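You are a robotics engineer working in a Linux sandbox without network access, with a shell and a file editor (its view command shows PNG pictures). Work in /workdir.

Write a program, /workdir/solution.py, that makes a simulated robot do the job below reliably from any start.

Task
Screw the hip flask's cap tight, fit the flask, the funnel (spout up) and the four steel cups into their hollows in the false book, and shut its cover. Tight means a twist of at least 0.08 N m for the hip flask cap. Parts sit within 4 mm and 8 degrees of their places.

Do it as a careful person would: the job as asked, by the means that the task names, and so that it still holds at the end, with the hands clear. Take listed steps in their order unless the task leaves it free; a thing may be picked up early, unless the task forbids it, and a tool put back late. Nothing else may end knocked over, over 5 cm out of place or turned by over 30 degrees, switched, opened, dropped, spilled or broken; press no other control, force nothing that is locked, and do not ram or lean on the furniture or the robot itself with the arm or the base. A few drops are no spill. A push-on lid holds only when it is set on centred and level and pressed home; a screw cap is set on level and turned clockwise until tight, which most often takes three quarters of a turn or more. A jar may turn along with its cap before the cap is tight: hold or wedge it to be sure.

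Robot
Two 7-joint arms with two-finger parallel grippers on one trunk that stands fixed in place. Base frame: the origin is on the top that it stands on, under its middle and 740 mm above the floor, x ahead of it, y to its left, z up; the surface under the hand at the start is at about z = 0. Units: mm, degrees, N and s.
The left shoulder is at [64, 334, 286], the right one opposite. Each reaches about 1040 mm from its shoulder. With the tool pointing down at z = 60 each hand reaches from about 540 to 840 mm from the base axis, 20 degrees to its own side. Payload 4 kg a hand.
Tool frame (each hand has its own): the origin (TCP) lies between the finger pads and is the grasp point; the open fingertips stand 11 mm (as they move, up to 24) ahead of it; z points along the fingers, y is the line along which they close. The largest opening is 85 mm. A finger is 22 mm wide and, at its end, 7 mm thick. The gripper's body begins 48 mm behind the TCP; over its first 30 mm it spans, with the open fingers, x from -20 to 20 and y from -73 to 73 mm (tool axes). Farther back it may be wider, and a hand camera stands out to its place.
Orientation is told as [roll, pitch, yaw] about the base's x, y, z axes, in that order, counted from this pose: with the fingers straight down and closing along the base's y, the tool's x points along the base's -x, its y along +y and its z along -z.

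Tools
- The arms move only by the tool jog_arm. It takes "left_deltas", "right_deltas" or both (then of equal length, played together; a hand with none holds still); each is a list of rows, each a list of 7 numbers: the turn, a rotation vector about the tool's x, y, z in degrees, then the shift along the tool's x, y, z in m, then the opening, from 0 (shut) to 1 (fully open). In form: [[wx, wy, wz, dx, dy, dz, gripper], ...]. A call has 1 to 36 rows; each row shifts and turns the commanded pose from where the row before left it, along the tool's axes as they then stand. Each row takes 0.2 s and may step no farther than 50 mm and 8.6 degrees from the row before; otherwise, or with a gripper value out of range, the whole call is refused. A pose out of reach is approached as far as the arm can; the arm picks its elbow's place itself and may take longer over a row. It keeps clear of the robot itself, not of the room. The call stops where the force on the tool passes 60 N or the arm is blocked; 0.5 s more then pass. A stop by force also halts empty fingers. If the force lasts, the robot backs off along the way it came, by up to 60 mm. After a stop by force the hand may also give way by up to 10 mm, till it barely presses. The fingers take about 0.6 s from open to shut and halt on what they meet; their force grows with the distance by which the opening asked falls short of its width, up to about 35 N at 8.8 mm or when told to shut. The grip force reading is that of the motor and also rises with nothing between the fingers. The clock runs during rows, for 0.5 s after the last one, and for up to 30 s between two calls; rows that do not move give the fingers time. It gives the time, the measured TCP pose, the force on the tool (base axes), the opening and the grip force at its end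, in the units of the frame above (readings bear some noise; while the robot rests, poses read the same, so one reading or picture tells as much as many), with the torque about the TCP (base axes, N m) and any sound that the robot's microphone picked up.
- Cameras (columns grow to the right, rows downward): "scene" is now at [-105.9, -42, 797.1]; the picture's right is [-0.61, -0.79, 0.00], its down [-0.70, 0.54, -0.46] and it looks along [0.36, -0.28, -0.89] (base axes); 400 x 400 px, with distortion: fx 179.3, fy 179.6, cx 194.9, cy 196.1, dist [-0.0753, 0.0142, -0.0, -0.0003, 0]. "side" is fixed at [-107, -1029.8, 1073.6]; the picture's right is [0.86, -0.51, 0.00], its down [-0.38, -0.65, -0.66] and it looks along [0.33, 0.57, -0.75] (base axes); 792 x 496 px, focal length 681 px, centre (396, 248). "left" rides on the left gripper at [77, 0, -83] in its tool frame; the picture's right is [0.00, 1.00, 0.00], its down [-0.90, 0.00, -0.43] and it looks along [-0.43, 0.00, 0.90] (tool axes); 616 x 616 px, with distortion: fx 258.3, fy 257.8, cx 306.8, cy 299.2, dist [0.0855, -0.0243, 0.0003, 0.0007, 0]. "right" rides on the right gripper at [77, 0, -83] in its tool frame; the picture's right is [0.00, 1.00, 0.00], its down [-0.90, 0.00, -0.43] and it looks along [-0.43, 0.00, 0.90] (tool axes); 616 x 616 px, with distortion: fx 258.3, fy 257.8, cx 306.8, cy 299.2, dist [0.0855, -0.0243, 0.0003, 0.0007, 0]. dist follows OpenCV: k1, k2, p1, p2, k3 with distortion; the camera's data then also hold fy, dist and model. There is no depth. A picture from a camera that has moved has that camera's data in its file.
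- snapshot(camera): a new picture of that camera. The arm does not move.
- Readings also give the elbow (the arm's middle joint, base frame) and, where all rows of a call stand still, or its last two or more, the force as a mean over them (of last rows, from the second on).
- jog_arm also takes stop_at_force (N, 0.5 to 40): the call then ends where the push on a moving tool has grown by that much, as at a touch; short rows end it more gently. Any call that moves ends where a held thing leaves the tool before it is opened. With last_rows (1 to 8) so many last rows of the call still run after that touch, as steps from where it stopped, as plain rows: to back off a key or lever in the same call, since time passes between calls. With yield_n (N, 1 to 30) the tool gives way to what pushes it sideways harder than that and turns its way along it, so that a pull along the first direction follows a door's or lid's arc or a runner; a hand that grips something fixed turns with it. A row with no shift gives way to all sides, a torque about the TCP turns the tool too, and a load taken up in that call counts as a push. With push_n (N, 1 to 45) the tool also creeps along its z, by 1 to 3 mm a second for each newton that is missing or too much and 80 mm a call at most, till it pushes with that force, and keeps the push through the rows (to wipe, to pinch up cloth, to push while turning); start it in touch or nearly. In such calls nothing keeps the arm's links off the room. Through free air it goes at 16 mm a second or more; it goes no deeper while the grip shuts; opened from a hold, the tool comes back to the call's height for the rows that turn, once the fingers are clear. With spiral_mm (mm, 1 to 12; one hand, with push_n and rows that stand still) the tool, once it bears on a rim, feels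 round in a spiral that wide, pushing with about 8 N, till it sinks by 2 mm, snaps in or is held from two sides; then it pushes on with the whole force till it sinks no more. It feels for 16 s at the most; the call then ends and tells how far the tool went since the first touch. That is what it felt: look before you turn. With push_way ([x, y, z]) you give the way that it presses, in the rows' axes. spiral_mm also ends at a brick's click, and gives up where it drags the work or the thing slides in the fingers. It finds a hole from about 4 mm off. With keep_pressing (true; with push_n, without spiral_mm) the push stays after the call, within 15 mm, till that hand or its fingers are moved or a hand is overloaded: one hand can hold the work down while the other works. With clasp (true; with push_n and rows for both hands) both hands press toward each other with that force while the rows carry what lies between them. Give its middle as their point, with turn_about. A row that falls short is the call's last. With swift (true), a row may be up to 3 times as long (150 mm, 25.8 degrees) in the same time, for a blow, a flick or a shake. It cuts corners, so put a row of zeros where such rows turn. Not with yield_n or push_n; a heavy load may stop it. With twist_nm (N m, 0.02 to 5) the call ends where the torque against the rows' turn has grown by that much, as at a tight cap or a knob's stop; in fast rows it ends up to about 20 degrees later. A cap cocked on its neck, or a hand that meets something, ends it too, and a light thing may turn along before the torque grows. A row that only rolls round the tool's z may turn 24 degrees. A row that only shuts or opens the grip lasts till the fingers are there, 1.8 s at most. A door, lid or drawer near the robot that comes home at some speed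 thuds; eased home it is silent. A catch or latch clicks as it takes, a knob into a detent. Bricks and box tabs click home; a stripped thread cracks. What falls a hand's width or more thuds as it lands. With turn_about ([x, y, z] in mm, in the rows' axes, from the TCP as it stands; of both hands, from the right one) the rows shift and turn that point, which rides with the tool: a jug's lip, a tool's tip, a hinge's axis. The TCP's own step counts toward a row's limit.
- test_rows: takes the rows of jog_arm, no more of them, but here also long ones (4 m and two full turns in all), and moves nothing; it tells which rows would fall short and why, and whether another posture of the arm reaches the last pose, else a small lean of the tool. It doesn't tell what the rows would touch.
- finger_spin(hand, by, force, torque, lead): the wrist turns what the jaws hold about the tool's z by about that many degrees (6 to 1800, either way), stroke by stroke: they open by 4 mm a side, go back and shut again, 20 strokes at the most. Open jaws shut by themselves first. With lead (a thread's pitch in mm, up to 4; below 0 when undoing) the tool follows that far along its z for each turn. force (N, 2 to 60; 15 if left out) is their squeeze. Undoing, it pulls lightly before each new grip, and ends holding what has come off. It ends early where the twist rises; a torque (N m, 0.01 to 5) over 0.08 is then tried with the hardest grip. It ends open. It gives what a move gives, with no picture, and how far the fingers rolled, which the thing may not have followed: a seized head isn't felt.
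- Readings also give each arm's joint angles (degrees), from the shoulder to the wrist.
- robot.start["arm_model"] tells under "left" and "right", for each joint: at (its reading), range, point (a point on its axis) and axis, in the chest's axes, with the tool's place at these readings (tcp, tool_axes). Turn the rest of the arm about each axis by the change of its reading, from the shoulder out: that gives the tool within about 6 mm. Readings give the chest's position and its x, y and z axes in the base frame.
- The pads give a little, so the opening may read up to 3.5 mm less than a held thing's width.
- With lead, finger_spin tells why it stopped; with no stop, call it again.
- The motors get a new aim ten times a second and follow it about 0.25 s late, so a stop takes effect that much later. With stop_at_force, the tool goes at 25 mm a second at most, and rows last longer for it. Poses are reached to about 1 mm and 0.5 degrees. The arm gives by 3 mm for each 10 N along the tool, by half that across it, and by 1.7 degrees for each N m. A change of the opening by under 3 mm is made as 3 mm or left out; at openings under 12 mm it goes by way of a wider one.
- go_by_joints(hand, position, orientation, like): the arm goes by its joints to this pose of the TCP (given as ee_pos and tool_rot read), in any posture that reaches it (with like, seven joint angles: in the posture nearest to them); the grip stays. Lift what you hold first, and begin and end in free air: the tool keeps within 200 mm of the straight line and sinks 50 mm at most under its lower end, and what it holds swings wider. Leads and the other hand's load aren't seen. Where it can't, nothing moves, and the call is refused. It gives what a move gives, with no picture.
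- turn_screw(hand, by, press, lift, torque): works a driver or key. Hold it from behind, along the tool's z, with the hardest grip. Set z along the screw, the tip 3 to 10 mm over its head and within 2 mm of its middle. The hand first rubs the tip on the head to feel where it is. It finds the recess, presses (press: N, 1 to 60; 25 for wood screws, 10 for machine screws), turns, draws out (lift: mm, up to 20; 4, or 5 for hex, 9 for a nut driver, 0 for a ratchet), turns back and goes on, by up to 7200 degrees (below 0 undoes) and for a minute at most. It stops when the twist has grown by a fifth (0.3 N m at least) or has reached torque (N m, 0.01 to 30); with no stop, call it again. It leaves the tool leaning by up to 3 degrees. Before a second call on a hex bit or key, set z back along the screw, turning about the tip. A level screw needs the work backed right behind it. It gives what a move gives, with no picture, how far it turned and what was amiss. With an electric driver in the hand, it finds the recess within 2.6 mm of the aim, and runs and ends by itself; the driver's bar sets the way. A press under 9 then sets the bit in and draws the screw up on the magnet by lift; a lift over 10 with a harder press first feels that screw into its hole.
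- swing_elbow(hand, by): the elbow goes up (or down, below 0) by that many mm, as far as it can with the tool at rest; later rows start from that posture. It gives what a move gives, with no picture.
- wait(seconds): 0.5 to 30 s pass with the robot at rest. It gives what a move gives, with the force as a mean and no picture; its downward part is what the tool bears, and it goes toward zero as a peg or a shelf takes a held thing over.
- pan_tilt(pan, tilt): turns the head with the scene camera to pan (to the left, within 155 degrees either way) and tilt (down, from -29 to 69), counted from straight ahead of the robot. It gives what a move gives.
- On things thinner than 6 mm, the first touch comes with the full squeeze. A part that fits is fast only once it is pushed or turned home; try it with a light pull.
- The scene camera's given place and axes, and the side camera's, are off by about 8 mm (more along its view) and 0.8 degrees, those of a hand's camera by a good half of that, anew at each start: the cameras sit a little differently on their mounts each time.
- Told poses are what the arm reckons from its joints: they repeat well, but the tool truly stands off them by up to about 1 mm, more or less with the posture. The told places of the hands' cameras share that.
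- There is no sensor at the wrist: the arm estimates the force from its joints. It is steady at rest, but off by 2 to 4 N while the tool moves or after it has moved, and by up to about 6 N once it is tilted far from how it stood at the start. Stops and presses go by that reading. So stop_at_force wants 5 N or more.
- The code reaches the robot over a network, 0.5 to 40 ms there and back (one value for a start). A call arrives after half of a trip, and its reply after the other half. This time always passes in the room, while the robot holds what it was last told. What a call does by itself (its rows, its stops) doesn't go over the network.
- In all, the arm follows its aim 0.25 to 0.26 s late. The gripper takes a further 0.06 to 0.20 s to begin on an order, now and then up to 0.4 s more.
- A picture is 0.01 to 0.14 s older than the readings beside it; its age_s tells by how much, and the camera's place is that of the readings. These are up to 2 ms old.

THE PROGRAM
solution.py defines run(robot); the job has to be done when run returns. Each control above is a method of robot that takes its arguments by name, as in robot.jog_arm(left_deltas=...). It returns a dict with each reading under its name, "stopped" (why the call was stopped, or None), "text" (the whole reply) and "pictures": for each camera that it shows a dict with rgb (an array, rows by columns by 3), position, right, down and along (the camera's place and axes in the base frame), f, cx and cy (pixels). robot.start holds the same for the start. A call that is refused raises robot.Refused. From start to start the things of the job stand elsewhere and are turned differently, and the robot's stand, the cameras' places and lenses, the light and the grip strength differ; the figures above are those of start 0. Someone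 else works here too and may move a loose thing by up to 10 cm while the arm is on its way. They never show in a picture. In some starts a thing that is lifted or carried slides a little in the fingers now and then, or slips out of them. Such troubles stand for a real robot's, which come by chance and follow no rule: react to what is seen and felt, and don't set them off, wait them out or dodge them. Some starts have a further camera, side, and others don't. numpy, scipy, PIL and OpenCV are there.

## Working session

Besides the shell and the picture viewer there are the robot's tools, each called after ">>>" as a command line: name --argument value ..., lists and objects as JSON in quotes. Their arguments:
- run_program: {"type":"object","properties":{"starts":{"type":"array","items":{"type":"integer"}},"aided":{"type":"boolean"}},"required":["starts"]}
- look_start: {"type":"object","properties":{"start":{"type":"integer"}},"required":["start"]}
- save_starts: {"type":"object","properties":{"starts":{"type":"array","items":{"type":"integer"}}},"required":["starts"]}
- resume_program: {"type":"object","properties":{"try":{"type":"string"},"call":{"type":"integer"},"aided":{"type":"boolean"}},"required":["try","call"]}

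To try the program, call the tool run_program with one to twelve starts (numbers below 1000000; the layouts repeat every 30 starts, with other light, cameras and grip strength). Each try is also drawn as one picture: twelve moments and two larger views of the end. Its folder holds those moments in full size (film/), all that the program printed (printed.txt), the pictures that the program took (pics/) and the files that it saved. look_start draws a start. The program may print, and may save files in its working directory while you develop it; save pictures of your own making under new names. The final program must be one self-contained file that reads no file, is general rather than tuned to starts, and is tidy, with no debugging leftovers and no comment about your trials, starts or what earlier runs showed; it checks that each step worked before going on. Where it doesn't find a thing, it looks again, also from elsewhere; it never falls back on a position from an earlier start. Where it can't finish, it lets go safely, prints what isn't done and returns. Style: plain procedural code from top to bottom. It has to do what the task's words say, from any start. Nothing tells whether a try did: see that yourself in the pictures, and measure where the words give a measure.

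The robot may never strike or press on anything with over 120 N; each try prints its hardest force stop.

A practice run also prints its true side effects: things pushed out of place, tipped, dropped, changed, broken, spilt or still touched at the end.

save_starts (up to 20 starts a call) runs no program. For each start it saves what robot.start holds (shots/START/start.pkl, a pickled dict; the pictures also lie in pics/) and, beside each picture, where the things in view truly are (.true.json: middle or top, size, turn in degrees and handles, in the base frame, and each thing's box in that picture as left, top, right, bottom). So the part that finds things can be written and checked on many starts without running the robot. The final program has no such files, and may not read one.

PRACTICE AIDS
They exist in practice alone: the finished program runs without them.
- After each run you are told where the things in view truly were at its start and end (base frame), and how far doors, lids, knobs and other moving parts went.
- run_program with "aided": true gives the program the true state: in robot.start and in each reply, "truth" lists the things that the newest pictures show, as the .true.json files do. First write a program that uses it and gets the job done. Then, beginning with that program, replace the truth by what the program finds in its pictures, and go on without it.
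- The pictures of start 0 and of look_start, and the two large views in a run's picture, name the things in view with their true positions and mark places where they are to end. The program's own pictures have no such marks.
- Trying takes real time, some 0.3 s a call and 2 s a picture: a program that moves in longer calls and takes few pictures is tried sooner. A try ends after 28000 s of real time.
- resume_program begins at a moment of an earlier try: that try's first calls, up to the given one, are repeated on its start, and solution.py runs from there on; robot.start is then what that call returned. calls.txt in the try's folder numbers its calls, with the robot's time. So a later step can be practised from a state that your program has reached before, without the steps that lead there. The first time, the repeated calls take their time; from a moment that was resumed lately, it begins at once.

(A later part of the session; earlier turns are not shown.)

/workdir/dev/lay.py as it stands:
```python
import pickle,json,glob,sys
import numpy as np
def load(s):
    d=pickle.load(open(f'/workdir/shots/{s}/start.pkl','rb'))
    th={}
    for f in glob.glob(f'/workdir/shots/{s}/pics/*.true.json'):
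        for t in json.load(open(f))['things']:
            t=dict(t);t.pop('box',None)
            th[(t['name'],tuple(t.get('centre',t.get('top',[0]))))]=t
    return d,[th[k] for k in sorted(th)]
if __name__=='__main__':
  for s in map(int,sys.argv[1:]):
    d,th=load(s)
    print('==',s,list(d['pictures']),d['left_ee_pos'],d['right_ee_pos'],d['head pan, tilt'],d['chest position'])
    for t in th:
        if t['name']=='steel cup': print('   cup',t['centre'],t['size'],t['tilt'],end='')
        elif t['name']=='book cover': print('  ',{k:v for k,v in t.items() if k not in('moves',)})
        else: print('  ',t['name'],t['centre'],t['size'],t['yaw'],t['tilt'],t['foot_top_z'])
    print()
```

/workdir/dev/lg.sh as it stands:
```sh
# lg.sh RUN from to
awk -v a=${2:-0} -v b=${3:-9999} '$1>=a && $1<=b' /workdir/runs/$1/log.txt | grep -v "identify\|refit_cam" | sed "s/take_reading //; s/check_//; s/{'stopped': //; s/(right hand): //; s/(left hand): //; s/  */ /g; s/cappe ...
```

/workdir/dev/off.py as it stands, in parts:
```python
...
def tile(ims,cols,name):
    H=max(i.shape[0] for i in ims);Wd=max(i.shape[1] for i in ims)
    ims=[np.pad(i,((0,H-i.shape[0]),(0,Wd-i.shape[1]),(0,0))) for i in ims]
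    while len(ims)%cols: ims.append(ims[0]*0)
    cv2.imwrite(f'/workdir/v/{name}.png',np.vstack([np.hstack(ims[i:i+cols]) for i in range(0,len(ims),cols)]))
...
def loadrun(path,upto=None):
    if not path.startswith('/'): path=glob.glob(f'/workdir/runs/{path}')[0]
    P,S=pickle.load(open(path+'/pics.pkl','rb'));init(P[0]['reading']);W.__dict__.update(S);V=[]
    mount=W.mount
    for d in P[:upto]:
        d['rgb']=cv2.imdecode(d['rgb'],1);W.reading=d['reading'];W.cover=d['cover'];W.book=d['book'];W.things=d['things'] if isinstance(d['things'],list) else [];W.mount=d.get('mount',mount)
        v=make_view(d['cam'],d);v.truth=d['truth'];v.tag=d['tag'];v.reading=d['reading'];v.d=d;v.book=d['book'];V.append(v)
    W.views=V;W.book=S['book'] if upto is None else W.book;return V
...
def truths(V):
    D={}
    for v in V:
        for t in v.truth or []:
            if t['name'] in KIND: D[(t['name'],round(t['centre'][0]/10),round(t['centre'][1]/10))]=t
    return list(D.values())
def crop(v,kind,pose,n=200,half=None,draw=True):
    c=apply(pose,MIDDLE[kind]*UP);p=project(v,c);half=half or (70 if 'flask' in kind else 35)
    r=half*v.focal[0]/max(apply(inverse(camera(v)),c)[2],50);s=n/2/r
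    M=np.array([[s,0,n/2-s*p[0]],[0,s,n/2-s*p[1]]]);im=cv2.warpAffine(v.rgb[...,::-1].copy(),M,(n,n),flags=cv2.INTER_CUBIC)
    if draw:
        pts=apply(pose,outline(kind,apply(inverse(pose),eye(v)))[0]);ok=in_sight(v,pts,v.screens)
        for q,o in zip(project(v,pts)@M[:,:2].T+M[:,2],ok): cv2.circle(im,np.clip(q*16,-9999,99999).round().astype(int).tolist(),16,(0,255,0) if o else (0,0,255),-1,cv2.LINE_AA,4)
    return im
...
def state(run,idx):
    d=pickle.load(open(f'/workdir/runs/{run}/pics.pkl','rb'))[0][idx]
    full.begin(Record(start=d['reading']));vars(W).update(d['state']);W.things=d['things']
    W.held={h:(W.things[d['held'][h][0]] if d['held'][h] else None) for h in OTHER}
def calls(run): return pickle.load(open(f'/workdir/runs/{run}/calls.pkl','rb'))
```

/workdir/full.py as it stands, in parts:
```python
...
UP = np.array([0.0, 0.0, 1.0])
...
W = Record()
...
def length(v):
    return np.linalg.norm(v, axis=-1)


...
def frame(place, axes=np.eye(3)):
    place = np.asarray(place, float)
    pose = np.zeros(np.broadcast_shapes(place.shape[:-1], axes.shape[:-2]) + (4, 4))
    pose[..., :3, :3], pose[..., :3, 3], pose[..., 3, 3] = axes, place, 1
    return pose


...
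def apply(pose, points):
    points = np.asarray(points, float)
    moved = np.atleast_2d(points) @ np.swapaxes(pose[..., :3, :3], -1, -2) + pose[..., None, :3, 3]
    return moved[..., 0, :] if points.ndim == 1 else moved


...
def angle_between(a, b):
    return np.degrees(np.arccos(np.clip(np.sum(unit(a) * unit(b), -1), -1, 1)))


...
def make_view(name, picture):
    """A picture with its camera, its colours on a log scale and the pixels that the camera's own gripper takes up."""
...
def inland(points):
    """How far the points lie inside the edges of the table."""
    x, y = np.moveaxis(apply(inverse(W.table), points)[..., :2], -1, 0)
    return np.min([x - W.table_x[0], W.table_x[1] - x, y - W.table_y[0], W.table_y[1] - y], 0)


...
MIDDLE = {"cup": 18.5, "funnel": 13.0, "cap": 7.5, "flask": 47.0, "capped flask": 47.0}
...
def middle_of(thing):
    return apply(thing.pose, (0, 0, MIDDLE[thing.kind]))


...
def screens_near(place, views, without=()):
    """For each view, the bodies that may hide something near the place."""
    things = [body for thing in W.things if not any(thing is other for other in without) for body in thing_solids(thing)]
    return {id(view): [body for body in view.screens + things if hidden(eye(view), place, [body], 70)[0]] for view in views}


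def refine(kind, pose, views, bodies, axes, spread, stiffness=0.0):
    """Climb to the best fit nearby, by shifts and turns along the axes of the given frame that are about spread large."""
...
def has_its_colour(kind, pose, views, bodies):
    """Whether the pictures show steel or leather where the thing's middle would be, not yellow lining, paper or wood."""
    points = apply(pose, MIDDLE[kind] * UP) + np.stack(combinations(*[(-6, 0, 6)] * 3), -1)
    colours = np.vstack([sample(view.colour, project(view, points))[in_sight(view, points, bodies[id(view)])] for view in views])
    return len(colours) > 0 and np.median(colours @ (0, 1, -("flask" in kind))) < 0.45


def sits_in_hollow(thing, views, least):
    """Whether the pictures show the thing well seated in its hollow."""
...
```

>>> run_program --starts '[62,66,70,71,72,76,78,79,81,83,84,86]' --aided true

```text
start 62: the program did not end by itself; ended at 193 s after 90 calls; force stops 0; side effects: none; picture: runs/033_start62/film.png
truly, at the start (base frame, mm): false book middle [252.0, -166.0, 24.0], turned -48.0 degrees; hip flask middle [275.0, -371.0, 53.0], turned -154.0 degrees; small steel funnel middle [222.0, -527.0, 19.0], turned 127.0 degrees; steel cup middle [357.0, -511.0, 18.0], turned 84.0 degrees; steel cup middle [374.0, -331.0, 18.0], turned -147.0 degrees; steel cup middle [-10.0, -210.0, 18.0], turned 1.0 degrees; hip flask cap middle [369.0, -435.0, 8.0], turned 154.0 degrees
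truly, at the end (base frame, mm): false book middle [252.0, -166.0, 24.0], turned -48.0 degrees; hip flask middle [275.0, -371.0, 53.0], turned -154.0 degrees; small steel funnel middle [222.0, -527.0, 19.0], turned 127.0 degrees; steel cup middle [357.0, -511.0, 18.0], turned 84.0 degrees; steel cup middle [374.0, -331.0, 18.0], turned -147.0 degrees; steel cup middle [-10.0, -210.0, 18.0], turned 1.0 degrees; steel cup middle [93.0, -79.0, 18.0], turned 78.0 degrees; hip flask cap middle [369.0, -435.0, 8.0], turned 154.0 degrees; book cover middle [138.0, -42.0, 94.0], turned to 150.0 degrees (shut 0.0, open 150.0)
truly, parts that move: book cover turns from 0 (shut) to 150 (open) degrees: 150 at the start, 150 to 150 on the way, 150 at the end

start 66: the program ran to its end; ended at 582 s after 317 calls; force stops 0; side effects: none; picture: runs/033_start66/film.png
truly, at the start (base frame, mm): false book middle [412.0, -383.0, 24.0], turned -10.0 degrees; hip flask middle [543.0, -520.0, 53.0], turned 23.0 degrees; small steel funnel middle [576.0, -741.0, 19.0], turned 53.0 degrees; steel cup middle [474.0, -651.0, 18.0], turned 112.0 degrees; steel cup middle [624.0, -485.0, 18.0], turned -130.0 degrees; steel cup middle [158.0, -207.0, 18.0], turned -29.0 degrees; hip flask cap middle [338.0, -610.0, 8.0], turned 161.0 degrees; book cover middle [247.0, -353.0, 94.0], turned to 150.0 degrees (shut 0.0, open 150.0)
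truly, at the end (base frame, mm): false book middle [413.0, -383.0, 24.0], turned -10.0 degrees; hip flask middle [377.0, -414.0, 16.0], turned -10.0 degrees; small steel funnel middle [397.0, -303.0, 25.0], turned 119.0 degrees; steel cup middle [463.0, -364.0, 24.0], turned -168.0 degrees; steel cup middle [453.0, -418.0, 24.0], turned -65.0 degrees; steel cup middle [473.0, -311.0, 24.0], turned -143.0 degrees; steel cup middle [444.0, -472.0, 24.0], turned 6.0 degrees; hip flask cap middle [385.0, -364.0, 16.0], turned 170.0 degrees; book cover middle [322.0, -367.0, 139.0], turned to 91.3 degrees (shut 0.0, open 150.0)
truly, parts that move: book cover turns from 0 (shut) to 150 (open) degrees: 150 at the start, 91.3 to 150 on the way, 91.3 at the end
At 573 s: the cup does not sit in its hollow.
Traceback (most recent call last):
  File "/workdir/dev/rec.py", line 32, in guarded
    try: main(Spy(robot))
         ~~~~^^^^^^^^^^^^
  File "/workdir/full.py", line 2265, in run
    do_job()
    ~~~~~~^^
  File "/workdir/full.py", line 2228, in do_job
    pack(kind)
    ~~~~^^^^^^
  File "/workdir/full.py", line 2179, in pack
    find_missing(kind)
    ~~~~~~~~~~~~^^^^^^
  File "/workdir/full.py", line 1416, in find_missing
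    search_fallen(hand, views)
    ~~~~~~~~~~~~~^^^^^^^^^^^^^
  File "/workdir/full.py", line 1388, in search_fallen
    for places in areas + [list(product((-205, -125), (-76, 0, 76), (95,)))] * (W.cover > 120):
                          ~~~~~~~~~~~~~~~~~~~~~~~~~~~~~~~~~~~~~~~~~~~~~~~~~~~^~~~~~~~~~~~~~~~~
TypeError: can't multiply sequence by non-int of type 'numpy.bool'

real 1113 sim 581.7

start 70: the program ran to its end; ended at 607 s after 331 calls; force stops 0; side effects: none; picture: runs/033_start70/film.png
truly, at the start (base frame, mm): false book middle [292.0, -217.0, 24.0], turned 110.0 degrees; hip flask middle [398.0, -596.0, 53.0], turned -56.0 degrees; small steel funnel middle [159.0, -384.0, 19.0], turned 112.0 degrees; steel cup middle [358.0, -516.0, 18.0], turned -38.0 degrees; steel cup middle [224.0, -448.0, 18.0], turned -7.0 degrees; steel cup middle [-84.0, -234.0, 18.0], turned -54.0 degrees; steel cup middle [222.0, -38.0, 18.0], turned -57.0 degrees; hip flask cap middle [355.0, -632.0, 8.0], turned 22.0 degrees; book cover middle [349.0, -375.0, 94.0], turned to 150.0 degrees (shut 0.0, open 150.0)
truly, at the end (base frame, mm): false book middle [291.0, -214.0, 24.0], turned 109.0 degrees; hip flask middle [336.0, -230.0, 16.0], turned 109.0 degrees; small steel funnel middle [229.0, -268.0, 25.0], turned 86.0 degrees; steel cup middle [353.0, -144.0, 24.0], turned 10.0 degrees; steel cup middle [200.0, -197.0, 24.0], turned 41.0 degrees; steel cup middle [303.0, -162.0, 24.0], turned 10.0 degrees; steel cup middle [252.0, -179.0, 24.0], turned -21.0 degrees; hip flask cap middle [288.0, -247.0, 16.0], turned -71.0 degrees
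truly, parts that move: book cover turns from 0 (shut) to 150 (open) degrees: 150 at the start, -0 to 150 on the way, -0 at the end
The job is done.
real 1127 sim 606.7

start 71: the program ran to its end; ended at 568 s after 325 calls; force stops 0; side effects: none; picture: runs/033_start71/film.png
truly, at the start (base frame, mm): false book middle [328.0, -314.0, 24.0], turned 64.0 degrees; hip flask middle [417.0, -562.0, 53.0], turned -84.0 degrees; small steel funnel middle [609.0, -590.0, 19.0], turned -18.0 degrees; steel cup middle [353.0, -662.0, 18.0], turned 170.0 degrees; steel cup middle [587.0, -485.0, 18.0], turned 98.0 degrees; steel cup middle [125.0, -189.0, 18.0], turned -125.0 degrees; hip flask cap middle [462.0, -407.0, 8.0], turned -24.0 degrees; book cover middle [255.0, -465.0, 94.0], turned to 150.0 degrees (shut 0.0, open 150.0)
truly, at the end (base frame, mm): false book middle [329.0, -314.0, 24.0], turned 64.0 degrees; hip flask middle [348.0, -358.0, 16.0], turned -116.0 degrees; small steel funnel middle [247.0, -308.0, 25.0], turned -135.0 degrees; steel cup middle [324.0, -260.0, 24.0], turned -36.0 degrees; steel cup middle [373.0, -284.0, 24.0], turned 57.0 degrees; steel cup middle [277.0, -237.0, 24.0], turned 104.0 degrees; hip flask cap middle [303.0, -335.0, 16.0], turned 64.0 degrees
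truly, parts that move: book cover turns from 0 (shut) to 150 (open) degrees: 150 at the start, -0 to 150 on the way, -0 at the end
The job is done.
real 1080 sim 567.6

start 72: the program did not end by itself; ended at 302 s after 140 calls; force stops 0; side effects: none; picture: runs/033_start72/film.png
truly, at the start (base frame, mm): false book middle [327.0, -376.0, 24.0], turned -85.0 degrees; hip flask middle [583.0, -518.0, 53.0], turned 80.0 degrees; small steel funnel middle [517.0, -646.0, 19.0], turned -20.0 degrees; steel cup middle [409.0, -630.0, 18.0], turned -95.0 degrees; steel cup middle [604.0, -717.0, 18.0], turned 163.0 degrees; steel cup middle [-16.0, -237.0, 18.0], turned 5.0 degrees; steel cup middle [80.0, -133.0, 18.0], turned 0.0 degrees; hip flask cap middle [586.0, -657.0, 8.0], turned -9.0 degrees; book cover middle [312.0, -209.0, 94.0], turned to 150.0 degrees (shut 0.0, open 150.0)
truly, at the end (base frame, mm): false book middle [327.0, -376.0, 24.0], turned -85.0 degrees; hip flask middle [583.0, -518.0, 53.0], turned 80.0 degrees; small steel funnel middle [517.0, -646.0, 19.0], turned -20.0 degrees; steel cup middle [409.0, -630.0, 18.0], turned -95.0 degrees; steel cup middle [604.0, -717.0, 18.0], turned 163.0 degrees; steel cup middle [-16.0, -237.0, 18.0], turned 5.0 degrees; steel cup middle [80.0, -133.0, 18.0], turned 0.0 degrees; hip flask cap middle [586.0, -657.0, 8.0], turned -9.0 degrees; book cover middle [319.0, -283.0, 139.0], turned to 92.0 degrees (shut 0.0, open 150.0)
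truly, parts that move: book cover turns from 0 (shut) to 150 (open) degrees: 150 at the start, 92 to 150 on the way, 92 at the end

start 76: the program ran to its end; ended at 629 s after 356 calls; force stops 0; side effects: none; picture: runs/033_start76/film.png
truly, at the start (base frame, mm): false book middle [366.0, -401.0, 24.0], turned 32.0 degrees; hip flask middle [584.0, -520.0, 53.0], turned 32.0 degrees; steel cup middle [500.0, -564.0, 18.0], turned 92.0 degrees; steel cup middle [244.0, -130.0, 18.0], turned -85.0 degrees; steel cup middle [5.0, -246.0, 18.0], turned 10.0 degrees; hip flask cap middle [500.0, -643.0, 8.0], turned -143.0 degrees; book cover middle [224.0, -490.0, 94.0], turned to 150.0 degrees (shut 0.0, open 150.0)
truly, at the end (base frame, mm): false book middle [369.0, -399.0, 24.0], turned 31.0 degrees; hip flask middle [362.0, -446.0, 16.0], turned 32.0 degrees; small steel funnel middle [303.0, -349.0, 25.0], turned -172.0 degrees; steel cup middle [393.0, -352.0, 24.0], turned 144.0 degrees; steel cup middle [423.0, -398.0, 24.0], turned 34.0 degrees; steel cup middle [365.0, -306.0, 24.0], turned -139.0 degrees; steel cup middle [450.0, -444.0, 24.0], turned -94.0 degrees; hip flask cap middle [336.0, -403.0, 16.0], turned 32.0 degrees; book cover middle [289.0, -447.0, 139.0], turned to 91.9 degrees (shut 0.0, open 150.0)
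truly, parts that move: book cover turns from 0 (shut) to 150 (open) degrees: 150 at the start, 91.7 to 150 on the way, 91.9 at the end
At 619 s: the cup does not sit in its hollow.
Traceback (most recent call last):
  File "/workdir/dev/rec.py", line 32, in guarded
    try: main(Spy(robot))
         ~~~~^^^^^^^^^^^^
  File "/workdir/full.py", line 2265, in run
    do_job()
    ~~~~~~^^
  File "/workdir/full.py", line 2228, in do_job
    pack(kind)
    ~~~~^^^^^^
  File "/workdir/full.py", line 2179, in pack
    find_missing(kind)
    ~~~~~~~~~~~~^^^^^^
  File "/workdir/full.py", line 1416, in find_missing
    search_fallen(hand, views)
    ~~~~~~~~~~~~~^^^^^^^^^^^^^
  File "/workdir/full.py", line 1388, in search_fallen
    for places in areas + [list(product((-205, -125), (-76, 0, 76), (95,)))] * (W.cover > 120):
                          ~~~~~~~~~~~~~~~~~~~~~~~~~~~~~~~~~~~~~~~~~~~~~~~~~~~^~~~~~~~~~~~~~~~~
TypeError: can't multiply sequence by non-int of type 'numpy.bool'

real 1161 sim 628.8

start 78: the program ran to its end; ended at 762 s after 428 calls; force stops 0; side effects: wk cup3 on the floor; picture: runs/033_start78/film.png
truly, at the start (base frame, mm): false book middle [343.0, -354.0, 24.0], turned -52.0 degrees; hip flask middle [533.0, -412.0, 53.0], turned -84.0 degrees; small steel funnel middle [331.0, -594.0, 19.0], turned -75.0 degrees; steel cup middle [490.0, -598.0, 18.0], turned 74.0 degrees; steel cup middle [413.0, -657.0, 18.0], turned 23.0 degrees; steel cup middle [-37.0, -229.0, 18.0], turned -139.0 degrees; steel cup middle [101.0, -143.0, 18.0], turned -49.0 degrees; hip flask cap middle [182.0, -496.0, 8.0], turned -131.0 degrees; book cover middle [239.0, -223.0, 94.0], turned to 150.0 degrees (shut 0.0, open 150.0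)
truly, at the end (base frame, mm): false book middle [345.0, -356.0, 24.0], turned -52.0 degrees; hip flask middle [298.0, -355.0, 16.0], turned 128.0 degrees; small steel funnel middle [387.0, -286.0, 25.0], turned -82.0 degrees; steel cup middle [394.0, -375.0, 24.0], turned 142.0 degrees; steel cup middle [353.0, -410.0, 24.0], turned 49.0 degrees; steel cup middle [466.0, -627.0, -724.0], turned 70.0 degrees; steel cup middle [437.0, -342.0, 24.0], turned -85.0 degrees; hip flask cap middle [338.0, -324.0, 16.0], turned -52.0 degrees; book cover middle [288.0, -282.0, 139.0], turned to 92.2 degrees (shut 0.0, open 150.0)
truly, parts that move: book cover turns from 0 (shut) to 150 (open) degrees: 150 at the start, 92.2 to 150 on the way, 92.2 at the end
At 130 s: the cap did not come to lie between the fingers.
At 522 s: the cup has slipped out of the fingers.
Traceback (most recent call last):
  File "/workdir/dev/rec.py", line 32, in guarded
    try: main(Spy(robot))
         ~~~~^^^^^^^^^^^^
  File "/workdir/full.py", line 2265, in run
    do_job()
    ~~~~~~^^
  File "/workdir/full.py", line 2228, in do_job
    pack(kind)
    ~~~~^^^^^^
  File "/workdir/full.py", line 2179, in pack
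    find_missing(kind)
    ~~~~~~~~~~~~^^^^^^
  File "/workdir/full.py", line 1416, in find_missing
    search_fallen(hand, views)
    ~~~~~~~~~~~~~^^^^^^^^^^^^^
  File "/workdir/full.py", line 1388, in search_fallen
    for places in areas + [list(product((-205, -125), (-76, 0, 76), (95,)))] * (W.cover > 120):
                          ~~~~~~~~~~~~~~~~~~~~~~~~~~~~~~~~~~~~~~~~~~~~~~~~~~~^~~~~~~~~~~~~~~~~
TypeError: can't multiply sequence by non-int of type 'numpy.bool'

real 1346 sim 761.9

start 79: the program ran to its end; ended at 746 s after 418 calls; force stops 0; side effects: none; picture: runs/033_start79/film.png
truly, at the start (base frame, mm): false book middle [381.0, -234.0, 24.0], turned 173.0 degrees; hip flask middle [152.0, -365.0, 53.0], turned 83.0 degrees; small steel funnel middle [226.0, -414.0, 19.0], turned 13.0 degrees; steel cup middle [298.0, -449.0, 18.0], turned -3.0 degrees; steel cup middle [479.0, -560.0, 18.0], turned 36.0 degrees; steel cup middle [-12.0, -267.0, 18.0], turned -29.0 degrees; steel cup middle [163.0, -98.0, 18.0], turned -147.0 degrees; hip flask cap middle [346.0, -658.0, 8.0], turned 80.0 degrees; book cover middle [548.0, -253.0, 94.0], turned to 150.0 degrees (shut 0.0, open 150.0)
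truly, at the end (base frame, mm): false book middle [379.0, -233.0, 24.0], turned 174.0 degrees; hip flask middle [413.0, -200.0, 16.0], turned 174.0 degrees; small steel funnel middle [401.0, -313.0, 25.0], turned -7.0 degrees; steel cup middle [336.0, -203.0, 24.0], turned -10.0 degrees; steel cup middle [331.0, -256.0, 24.0], turned 147.0 degrees; steel cup middle [326.0, -309.0, 24.0], turned -126.0 degrees; steel cup middle [342.0, -148.0, 24.0], turned -95.0 degrees; hip flask cap middle [408.0, -250.0, 16.0], turned -6.0 degrees
truly, parts that move: book cover turns from 0 (shut) to 150 (open) degrees: 150 at the start, -0 to 150 on the way, -0 at the end
At 532 s: the cup did not come to lie between the fingers.
The job is done.
real 1351 sim 746.2

start 81: the program ran to its end; ended at 644 s after 354 calls; force stops 0; side effects: none; picture: runs/033_start81/film.png
truly, at the start (base frame, mm): false book middle [273.0, -211.0, 24.0], turned -75.0 degrees; hip flask middle [518.0, -330.0, 53.0], turned 42.0 degrees; small steel funnel middle [379.0, -483.0, 19.0], turned -79.0 degrees; steel cup middle [486.0, -615.0, 18.0], turned 136.0 degrees; steel cup middle [290.0, -607.0, 18.0], turned -53.0 degrees; steel cup middle [273.0, -476.0, 18.0], turned 93.0 degrees; hip flask cap middle [513.0, -502.0, 8.0], turned 13.0 degrees; book cover middle [229.0, -49.0, 94.0], turned to 150.0 degrees (shut 0.0, open 150.0)
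truly, at the end (base frame, mm): false book middle [275.0, -213.0, 24.0], turned -75.0 degrees; hip flask middle [232.0, -194.0, 16.0], turned -75.0 degrees; small steel funnel middle [341.0, -165.0, 25.0], turned -19.0 degrees; steel cup middle [313.0, -250.0, 24.0], turned 166.0 degrees; steel cup middle [261.0, -264.0, 24.0], turned -23.0 degrees; steel cup middle [365.0, -236.0, 24.0], turned 94.0 degrees; steel cup middle [208.0, -279.0, 24.0], turned -38.0 degrees; hip flask cap middle [281.0, -180.0, 16.0], turned 105.0 degrees
truly, parts that move: book cover turns from 0 (shut) to 150 (open) degrees: 150 at the start, -0 to 150 on the way, -0 at the end
The job is done.
real 1155 sim 643.8

start 83: the program ran to its end; ended at 715 s after 439 calls; force stops 0; side effects: none; picture: runs/033_start83/film.png
truly, at the start (base frame, mm): false book middle [371.0, -274.0, 24.0], turned 49.0 degrees; hip flask middle [526.0, -571.0, 53.0], turned -37.0 degrees; small steel funnel middle [317.0, -606.0, 19.0], turned -110.0 degrees; steel cup middle [482.0, -465.0, 18.0], turned -126.0 degrees; steel cup middle [558.0, -681.0, 18.0], turned -117.0 degrees; steel cup middle [165.0, -266.0, 18.0], turned 114.0 degrees; steel cup middle [197.0, -128.0, 18.0], turned 158.0 degrees; hip flask cap middle [548.0, -528.0, 8.0], turned -102.0 degrees; book cover middle [260.0, -400.0, 94.0], turned to 150.0 degrees (shut 0.0, open 150.0)
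truly, at the end (base frame, mm): false book middle [373.0, -272.0, 24.0], turned 48.0 degrees; hip flask middle [381.0, -319.0, 16.0], turned 47.0 degrees; small steel funnel middle [297.0, -244.0, 25.0], turned -107.0 degrees; steel cup middle [424.0, -256.0, 24.0], turned -33.0 degrees; steel cup middle [384.0, -219.0, 24.0], turned 6.0 degrees; steel cup middle [464.0, -292.0, 24.0], turned 174.0 degrees; steel cup middle [344.0, -184.0, 24.0], turned 82.0 degrees; hip flask cap middle [344.0, -285.0, 16.0], turned 47.0 degrees
truly, parts that move: book cover turns from 0 (shut) to 150 (open) degrees: 150 at the start, -0 to 150 on the way, -0 at the end
At 365 s: the cup did not come to lie between the fingers.
At 599 s: the cup does not go down into its place.
The job is done.
real 1303 sim 714.9

start 84: the program ran to its end; ended at 551 s after 341 calls; force stops 0; side effects: none; picture: runs/033_start84/film.png
truly, at the start (base frame, mm): false book middle [332.0, -419.0, 24.0], turned -60.0 degrees; hip flask middle [433.0, -642.0, 53.0], turned -147.0 degrees; small steel funnel middle [473.0, -467.0, 19.0], turned 174.0 degrees; steel cup middle [575.0, -689.0, 18.0], turned -64.0 degrees; steel cup middle [462.0, -737.0, 18.0], turned 13.0 degrees; steel cup middle [255.0, -201.0, 18.0], turned 105.0 degrees; steel cup middle [136.0, -274.0, 18.0], turned -119.0 degrees; hip flask cap middle [585.0, -598.0, 8.0], turned -171.0 degrees; book cover middle [248.0, -273.0, 94.0], turned to 150.0 degrees (shut 0.0, open 150.0)
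truly, at the end (base frame, mm): false book middle [334.0, -423.0, 24.0], turned -60.0 degrees; hip flask middle [288.0, -415.0, 16.0], turned 120.0 degrees; small steel funnel middle [386.0, -359.0, 25.0], turned -157.0 degrees; steel cup middle [334.0, -475.0, 24.0], turned 41.0 degrees; steel cup middle [381.0, -449.0, 24.0], turned 73.0 degrees; steel cup middle [428.0, -421.0, 24.0], turned 110.0 degrees; steel cup middle [286.0, -502.0, 24.0], turned -140.0 degrees; hip flask cap middle [331.0, -389.0, 16.0], turned 120.0 degrees; book cover middle [288.0, -342.0, 139.0], turned to 91.8 degrees (shut 0.0, open 150.0)
truly, parts that move: book cover turns from 0 (shut) to 150 (open) degrees: 150 at the start, 91.6 to 150 on the way, 91.8 at the end
At 541 s: the cup does not sit in its hollow.
Traceback (most recent call last):
  File "/workdir/dev/rec.py", line 32, in guarded
    try: main(Spy(robot))
         ~~~~^^^^^^^^^^^^
  File "/workdir/full.py", line 2265, in run
    do_job()
    ~~~~~~^^
  File "/workdir/full.py", line 2228, in do_job
    pack(kind)
    ~~~~^^^^^^
  File "/workdir/full.py", line 2179, in pack
    find_missing(kind)
    ~~~~~~~~~~~~^^^^^^
  File "/workdir/full.py", line 1416, in find_missing
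    search_fallen(hand, views)
    ~~~~~~~~~~~~~^^^^^^^^^^^^^
  File "/workdir/full.py", line 1388, in search_fallen
    for places in areas + [list(product((-205, -125), (-76, 0, 76), (95,)))] * (W.cover > 120):
                          ~~~~~~~~~~~~~~~~~~~~~~~~~~~~~~~~~~~~~~~~~~~~~~~~~~~^~~~~~~~~~~~~~~~~
TypeError: can't multiply sequence by non-int of type 'numpy.bool'

real 1014 sim 550.9

start 86: the program ran to its end; ended at 564 s after 324 calls; force stops 0; side effects: none; picture: runs/033_start86/film.png
truly, at the start (base frame, mm): false book middle [386.0, -358.0, 24.0], turned 160.0 degrees; hip flask middle [499.0, -662.0, 53.0], turned 66.0 degrees; small steel funnel middle [288.0, -543.0, 19.0], turned -2.0 degrees; steel cup middle [496.0, -760.0, 18.0], turned -25.0 degrees; steel cup middle [400.0, -728.0, 18.0], turned -115.0 degrees; steel cup middle [149.0, -308.0, 18.0], turned 72.0 degrees; steel cup middle [51.0, -225.0, 18.0], turned -89.0 degrees; hip flask cap middle [114.0, -443.0, 8.0], turned -152.0 degrees; book cover middle [544.0, -416.0, 94.0], turned to 150.0 degrees (shut 0.0, open 150.0)
truly, at the end (base frame, mm): false book middle [386.0, -358.0, 24.0], turned 160.0 degrees; hip flask middle [427.0, -334.0, 16.0], turned 160.0 degrees; small steel funnel middle [388.0, -440.0, 25.0], turned -7.0 degrees; steel cup middle [334.0, -367.0, 24.0], turned 106.0 degrees; steel cup middle [353.0, -316.0, 24.0], turned 45.0 degrees; steel cup middle [370.0, -265.0, 24.0], turned -9.0 degrees; steel cup middle [316.0, -417.0, 24.0], turned -139.0 degrees; hip flask cap middle [409.0, -381.0, 16.0], turned 160.0 degrees
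truly, parts that move: book cover turns from 0 (shut) to 150 (open) degrees: 150 at the start, -0 to 150 on the way, -0 at the end
The job is done.
real 1112 sim 564.4
```

```bash
cd /workdir; free -m; dmesg 2>/dev/null | tail -5; for s in 62 72; do ls -la runs/033_start$s | head -12; cat runs/033_start$s/printed.txt | tail; tail -5 runs/033_start$s/log.txt | cut -c1-200; tail -3 runs/033_start$s/calls.txt | cut -c1-200; done; for s in 66 76 84; do grep sits_in runs/033_start$s/log.txt; done
```

```text
               total        used        free      shared  buff/cache   available
Mem:            3984         345        3480          13         385        3639
Swap:              0           0           0
total 1116
drwxr-xr-x  4 agent agent    4096 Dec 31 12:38 .
drwxr-xr-x 64 agent agent    4096 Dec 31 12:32 ..
-rw-r--r--  1 agent agent    1771 Jan  1  1970 calls.txt
drwxr-xr-x  2 agent agent    4096 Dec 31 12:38 film
-rw-r--r--  1 agent agent 1111350 Jan  1  1970 film.png
-rw-r--r--  1 agent agent    1314 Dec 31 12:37 log.txt
drwxr-xr-x  2 agent agent    4096 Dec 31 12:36 pics
-rw-r--r--  1 agent agent       0 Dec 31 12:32 printed.txt
-rw-r--r--  1 agent agent     104 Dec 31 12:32 solution.py
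125.7 swing_elbow right -> 126.8
128.5 swing_elbow right -> 129.5
159.2 refit_camera right [-0.1 -1.2 -7.9  0.1  0.3  0. ] 
159.2 identify [ 76 -76] cup 0 0.45 n2 
159.2 identify [ 917 -348] cup 82 0.40 n1 
88 181.4 s test_rows
89 187.2 s jog_arm
90 192.7 s jog_arm
total 1140
drwxr-xr-x  4 agent agent    4096 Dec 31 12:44 .
drwxr-xr-x 64 agent agent    4096 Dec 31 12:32 ..
-rw-r--r--  1 agent agent    2810 Jan  1  1970 calls.txt
drwxr-xr-x  2 agent agent    4096 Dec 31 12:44 film
-rw-r--r--  1 agent agent 1138334 Jan  1  1970 film.png
-rw-r--r--  1 agent agent    2513 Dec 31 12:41 log.txt
drwxr-xr-x  2 agent agent    4096 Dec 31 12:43 pics
-rw-r--r--  1 agent agent       0 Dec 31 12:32 printed.txt
-rw-r--r--  1 agent agent     104 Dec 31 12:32 solution.py
266.4 swing_cover None 91.0 (20s)
271.6 refit_camera right [ 2.4  1.1 -3.9  0.1  0.1 -0.1] 
271.6 identify [ 519 -649] funnel 0 0.43 n4 
301.5 identify [ 518 -646] funnel 0 0.52 n4 (3s)
301.5 find_things missing [] pics 38 (43s)
138 297.6 s test_rows
139 301.5 s jog_arm
140 301.5 s snapshot
572.7 sits_in_hollow cup 0.53 True 
572.7 sits_in_hollow cup 0.55 False 
619.0 sits_in_hollow cup 0.51 True 
619.0 sits_in_hollow cup 0.54 True 
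619.0 sits_in_hollow cup 0.54 False 
541.4 sits_in_hollow cup 0.51 True 
541.4 sits_in_hollow cup 0.56 False 
```

```bash
cd /workdir && sh dev/lg.sh 033_start78 470 560 170 | grep -v "go_by_j"; echo; sh dev/lg.sh 033_start83 555 660 170 | grep -v "go_by_j"
```

```text
470.7 resting cup [0.77, 0.7] err[-0.6 0. 0.5] tilt 0/0 
476.3 take right cup tilt -15 w 36.5
478.2 held 0.73 w36.5 [ 0. -0.1 0.2 -1.4] err[ 0.2 -0.6 0.3] tilt 1/0 pic51 
484.0 held 0.69 w36.5 [-0.5 0.1 0.1 0.1] err[-0.4 -0.4 0.2] tilt 2/1 pic52 
487.1 held 0.55 w36.5 [-0.4 -0.2 0.5 0.2] err[-0.4 0. -0.5] tilt 0/1 pic53 
492.9 right [437.9, -338.5, 57.4] 'row 6 FORCE'} 
497.0 set_down right [ 434 -340 6] (32s)
497.0 PLAN cup [ -37 -228 0] right tilt -30 w37 cost 26 cover 150 final True to [ 307 -440 6] 
508.6 swing_elbow right -> 511.0
511.0 resting cup [0.73, 0.71] err[-0.3 0.6 0.5] tilt 0/0 
516.3 take right cup tilt -30 w 36.9
518.2 held 0.70 w36.9 [-0.5 0.3 0.1 -0.4] err[ 1. -0.1 0.2] tilt 0/0 pic55 
521.9 TROUBLE the cup has slipped out of the fingers [0.71, 0.7]
521.9 set_down TROUBLE the cup has slipped out of the fingers [0.71, 0.7]
521.9 back_off 
524.2 right [-147.5, -209.8, 230.0] {'heard': 'thud, thud, thud, thud'} 
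531.7 find_things missing ['cup'] pics 59 (6s)
543.8 swing_elbow right -> 545.8
549.6 swing_elbow right -> 551.1
554.1 swing_elbow right -> 555.4
558.4 swing_elbow right -> 559.9

556.0 left [463.2, -290.6, 65.6] 'row 6 FORCE'} 
562.1 left [460.5, -291.3, 65.5] 'row 5 FORCE'} 
563.2 held 0.46 w36.5 [ 0.4 -0.3 2.3 2.3] err[-2.3 6.6 -3.3] tilt 2/4 pic58 
565.0 held 0.51 w36.5 [ 0.4 -0.4 2.4 2.1] err[-2.4 6.1 -3.3] tilt 0/2 pic59 
570.5 left [463.1, -287.5, 64.8] 'row 5 FORCE'} 
576.6 left [461.9, -292.4, 64.8] 'row 6 FORCE'} 
581.8 left [463.8, -289.0, 64.5] 'row 6 FORCE'} 
587.9 left [460.5, -288.3, 64.4] 'row 6 FORCE'} 
593.9 left [464.1, -291.0, 63.9] 'row 6 FORCE'} 
597.6 left [460.8, -291.6, 63.8] 'row 6 FORCE'} 
598.7 set_down TROUBLE the cup does not go down into its place [0.41, 0.51]
600.3 back_off (3s)
600.3 PLAN cup [ 460 -294 59] left tilt -15 w37 cost 30 cover 150 final False to [ 608 -249 0] 
603.9 held 0.44 w36.5 [ 6.5 -0.2 -6.3 4.9] err[-5. 16.2 1.3] tilt 3/1 pic60 
607.0 held 0.64 w36.5 [-0.1 -0.5 3.1 1.2] err[-4. 4.5 -4.6] tilt 5/2 pic61 
609.3 held 0.44 w36.5 [ 5.1 -0.5 -4. 3.2] err[-4.9 12.1 -0.4] tilt 4/3 pic62 
611.1 held 0.43 w36.5 [ 7.5 -0.2 -6.7 5.1] err[-6.1 16.6 1.5] tilt 2/1 pic63 
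618.6 resting cup [0.55, 0.57] err[-4.1 8.1 0.5] tilt 0/0 
618.6 set_down left [ 608 -249 0] (30s)
618.6 PLAN cup [ 610 -257 0] right tilt 0 w37 cost 15 cover 150 final True to [ 461 -293 6] 
625.9 PLAN cup [ 610 -257 0] right tilt 0 w37 cost 7 cover 150 final True to [ 461 -293 6] 
633.7 swing_elbow right -> 635.5
635.5 resting cup [0.6, 0.65] err[ 0.3 -0.7 0.5] tilt 0/0 
640.9 take right cup tilt 0 w 36.5
642.8 held 0.58 w36.5 [-0.7 0.2 0.2 -0.4] err[ 0.4 -0.1 -0.1] tilt 0/0 pic66 
645.7 held 0.56 w36.5 [-0.5 0.1 -0.2 -0.4] err[-0.7 -0. 0.4] tilt 0/0 pic67 (2s)
649.6 held 0.55 w36.5 [-0.8 0.5 -0.3 -0.2] err[ 0.1 -0.3 -0.3] tilt 0/0 pic68 
658.1 set_down right [ 461 -293 6] (23s)
```

```bash
cd /workdir && grep "refit_camera left" runs/033_start83/log.txt; sh dev/lg.sh 033_start83 480 556 170 | grep -v "go_by_j"; cd dev; python - <<'E'
from off import *
state('033_start78',55)
for n,name,o,h in calls('033_start78'):
    if 516<o['time']<525: print(n,name,o['time'],o['right_ee_pos'],o['right_width'],'inland',inland(np.array(o['right_ee_pos'])).round(),o['right_joint angles'],[np.round(t['centre']).tolist() for t in o.get('truth') or [] if 'cup' in t['name'] and t['centre'][0]<50])
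ims=[]
for run in('033_start66','033_start76','033_start84'):
    V=loadrun(run);I=[i for i,v in enumerate(V) if 'inspect_book' in v.tag];state(run,I[-1]);U=[V[i] for i in I]
    for t in W.things:
        b=screens_near(middle_of(t),U,[t])
        if not sits_in_hollow(t,U,.35):
            print(run,t.kind,t.hollow[:2,3],has_its_colour(t.kind,t.pose,U,b));ims+=[crop(v,t.kind,t.pose,170,draw=False) for v in U]
tile(ims,6,'a')
E
```

```text
499.9 refit_camera left [ -1.5 -13.2 -12.3  -1.3   1.1  -0.3] 
480.9 PLAN cup [ 164 -264 0] left tilt -15 w37 cost 25 cover 150 final True to [ 461 -293 6] 
508.1 resting cup [0.58, 0.58] err[-0.9 8.5 0.5] tilt 0/0 
516.7 take left cup tilt -15 w 36.9
518.6 held 0.47 w36.9 [ 1.4 -0.1 2.7 -2. ] err[-0.3 7.4 -2.9] tilt 3/1 pic53 
526.6 held 0.37 w36.9 [0.8 0.5 2.6 1.3] err[-2.1 7.5 -2.1] tilt 3/5 pic54 
529.7 held 0.45 w36.9 [ 1. -0.3 2.8 0.8] err[-3. 7.6 -2.6] tilt 1/5 pic55 
534.5 left [462.3, -290.9, 66.3] 'row 5 FORCE'} 
540.3 left [462.0, -289.8, 66.2] 'row 5 FORCE'} 
544.0 left [462.2, -291.1, 66.2] 'row 5 FORCE'} 
544.9 held 0.51 w36.9 [ 1. -0.3 2.3 0.2] err[-2.2 7. -2.9] tilt 1/3 pic56 
546.4 held 0.47 w36.9 [ 1.1 -0.2 2.8 0.3] err[-2.1 7.3 -3.1] tilt 1/4 pic57 
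549.6 left [462.5, -290.8, 66.2] 'row 5 FORCE'} 
556.0 left [463.2, -290.6, 65.6] 'row 6 FORCE'} 
292 jog_arm 516.3 [-42.6, -225.6, 46.3] 36.9 inland 76.0 [-22.7, -38.5, -153.6, 134.2, -11.2, 40.1, 28.8] [[-37.0, -229.0, 18.0]]
293 jog_arm 518.2 [-42.9, -225.1, 101.0] 36.9 inland 76.0 [-18.3, -29.1, -148.5, 132.1, -6.2, 51.4, 25.6] [[-38.0, -228.0, 73.0]]
296 jog_arm 521.9 [-17.3, -161.5, 330.0] 27.4 inland 140.0 [-15.4, 21.3, -144.3, 115.2, 12.0, 82.5, -8.2] [[-261.0, -191.0, 41.0]]
298 jog_arm 524.2 [-147.5, -209.8, 230.0] 27.4 inland 14.0 [-9.1, 3.1, -154.6, 124.8, 1.4, 58.3, -41.2] []
033_start66 cup [ 47. -81.] True
033_start76 cup [47. 81.] True
033_start76 funnel [-29.  76.] True
033_start84 cup [ 47. -81.] True
033_start84 cup [47. 81.] True
```

View /workdir/v/a.png

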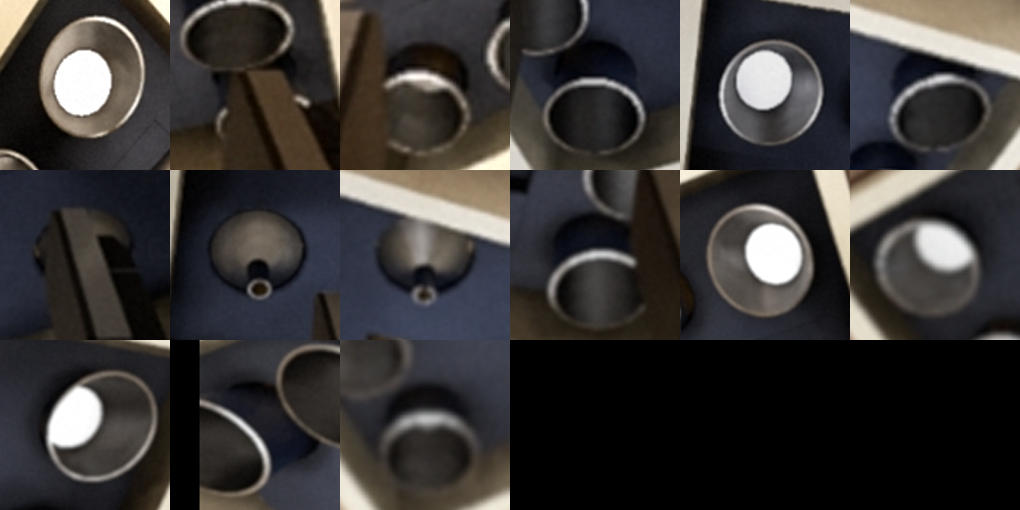

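```bash
cd /workdir/dev; cat > h6.py <<'E'
from off import *
for run in sorted(glob.glob('/workdir/runs/03[13]_*')):
    run=run.split('/')[-1]
    try: P=pickle.load(open(f'/workdir/runs/{run}/pics.pkl','rb'))[0]
    except FileNotFoundError: continue
    I=[i for i,d in enumerate(P) if 'inspect_book' in d['tag']][:3]
    if not I: continue
    state(run,I[-1]);U=[]
    for i in I:
        d=dict(P[i]);d['rgb']=cv2.imdecode(d['rgb'],1);W.reading=d['reading'];v=make_view(d['cam'],d);v.truth=d['truth'];U.append(v)
    b=[t for v in U for t in v.truth if t['name']=='false book'][0];s=''
    for t in W.things:
        seat=W.book@t.hollow;axes=frame(apply(seat,MIDDLE[t.kind]*UP))
        pose,score=refine(t.kind,seat,U,screens_near(axes[:3,3],U,[t]),axes,(1.1,1.1,1.7,3.9,3.9,1.5*("flask" in t.kind)),.006)
        c=apply(seat,UP*{'capped flask':53,'funnel':19,'cup':18.5}[t.kind]);x=min(truths(U),key=lambda x:length(c-x['centre']))
        s+=f" |{t.kind[:2]} {score:.2f} {length(apply(pose,MIDDLE[t.kind]*UP)-axes[:3,3]):.1f}/{length(c-x['centre']):.1f} {angle_between(pose[:3,2],seat[:3,2]):.0f}/{x['tilt']}"
    print(run[-2:],(W.book[:2,3]-b['centre'][:2]).round(1),s)
E
python h6.py
```

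```text
t1 [-0.8  1.1]  |cu 0.53 1.8/1.6 3/0 |cu 0.56 2.0/1.7 3/0 |cu 0.51 1.6/1.2 2/0 |cu 0.47 0.5/1.0 3/0 |fu 0.51 1.9/0.7 3/0 |ca 0.57 1.7/0.8 0/90
15 [ 0.6 -0.2]  |cu 0.52 2.6/1.1 2/0 |cu 0.52 1.8/1.3 2/0 |cu 0.50 1.1/1.0 1/0 |fu 0.54 1.2/0.5 3/0 |cu 0.57 1.8/1.6 2/0 |ca 0.59 1.2/1.0 1/90
28 [ 1.2 -0.5]  |cu 0.53 1.1/1.5 1/0 |cu 0.56 0.6/1.5 1/0 |fu 0.50 1.1/2.4 3/0 |cu 0.53 1.7/1.6 1/0 |cu 0.54 1.4/0.9 1/0 |ca 0.65 0.5/1.7 1/90
29 [ 0.6 -1.2]  |cu 0.49 0.7/1.4 1/0 |cu 0.51 0.7/1.2 1/0 |cu 0.51 1.9/1.4 1/0 |fu 0.51 0.5/0.3 2/0 |cu 0.58 1.8/1.1 1/0 |ca 0.58 1.1/1.1 1/90
t7 [-1.  -0.3]  |cu 0.54 2.0/1.6 3/0 |cu 0.55 1.6/1.4 3/0 |cu 0.55 1.2/1.2 1/0 |cu 0.58 0.9/0.9 2/0 |fu 0.61 1.0/1.4 1/0 |ca 0.62 0.7/0.7 0/90
t8 [-0.2  1.5]  |cu 0.51 1.1/0.9 4/0 |cu 0.48 1.6/1.5 3/0 |ca 0.56 0.5/0.5 1/90 |cu 0.49 2.2/1.5 3/0 |cu 0.43 1.8/0.8 4/0 |fu 0.45 0.9/1.5 2/0
66 [-1.5  0.3]  |cu 0.53 2.5/0.8 1/0 |cu 0.55 4.1/1.5 1/0 |cu 0.54 1.2/1.0 1/0 |fu 0.45 0.9/0.7 2/0 |ca 0.66 0.8/0.7 0/90 |cu 0.56 1.7/1.2 3/0
70 [-0.6 -0.7]  |cu 0.53 1.4/1.7 2/0 |cu 0.60 0.4/1.4 3/0 |cu 0.55 2.5/2.5 2/0 |fu 0.49 1.5/1.7 0/0 |cu 0.52 2.4/2.4 2/0 |ca 0.60 1.1/1.8 1/90
71 [-1.2 -0.9]  |cu 0.55 1.4/1.1 1/0 |cu 0.53 1.2/0.9 1/0 |cu 0.64 1.4/1.8 1/0 |fu 0.56 0.4/0.3 0/0 |ca 0.61 0.4/0.2 0/90 |cu 0.60 0.9/1.1 1/0
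76 [-1.6 -0.5]  |cu 0.51 1.4/1.6 3/0 |cu 0.54 0.6/0.8 2/0 |cu 0.54 3.3/0.8 1/0 |ca 0.63 1.3/0.5 0/90 |cu 0.52 0.7/0.9 2/0 |fu 0.50 3.3/0.7 2/0
79 [ 0.7 -0.9]  |cu 0.50 2.1/1.1 2/0 |cu 0.53 2.9/2.4 3/0 |fu 0.48 1.0/0.6 4/0 |cu 0.51 1.1/2.5 3/0 |ca 0.57 1.4/1.8 1/90 |cu 0.51 1.6/1.0 2/0
81 [-0.2  0.8]  |cu 0.49 0.8/1.0 2/0 |cu 0.50 2.3/0.9 2/0 |cu 0.53 1.4/1.1 3/0 |fu 0.56 0.9/0.4 4/0 |ca 0.58 0.6/0.5 0/90 |cu 0.54 1.2/1.1 2/0
83 [-1.1 -0.6]  |cu 0.55 0.3/0.9 1/0 |cu 0.58 1.3/1.1 2/0 |fu 0.48 1.4/1.3 1/0 |cu 0.54 1.1/1.1 1/0 |ca 0.61 1.1/1.6 1/90 |cu 0.53 0.2/0.9 1/0
84 [0.  0.9]  |cu 0.51 1.7/1.5 2/0 |cu 0.56 2.0/1.8 7/0 |cu 0.50 1.7/0.9 2/0 |fu 0.51 1.2/0.5 1/0 |ca 0.59 0.8/0.1 0/90 |cu 0.55 1.0/1.8 7/0
86 [ 1.3 -0.6]  |cu 0.50 1.0/1.8 1/0 |cu 0.50 1.6/1.1 2/0 |cu 0.55 1.2/1.9 5/0 |fu 0.50 1.9/0.5 3/0 |ca 0.58 1.2/0.4 0/90 |cu 0.48 1.9/1.4 3/0
```

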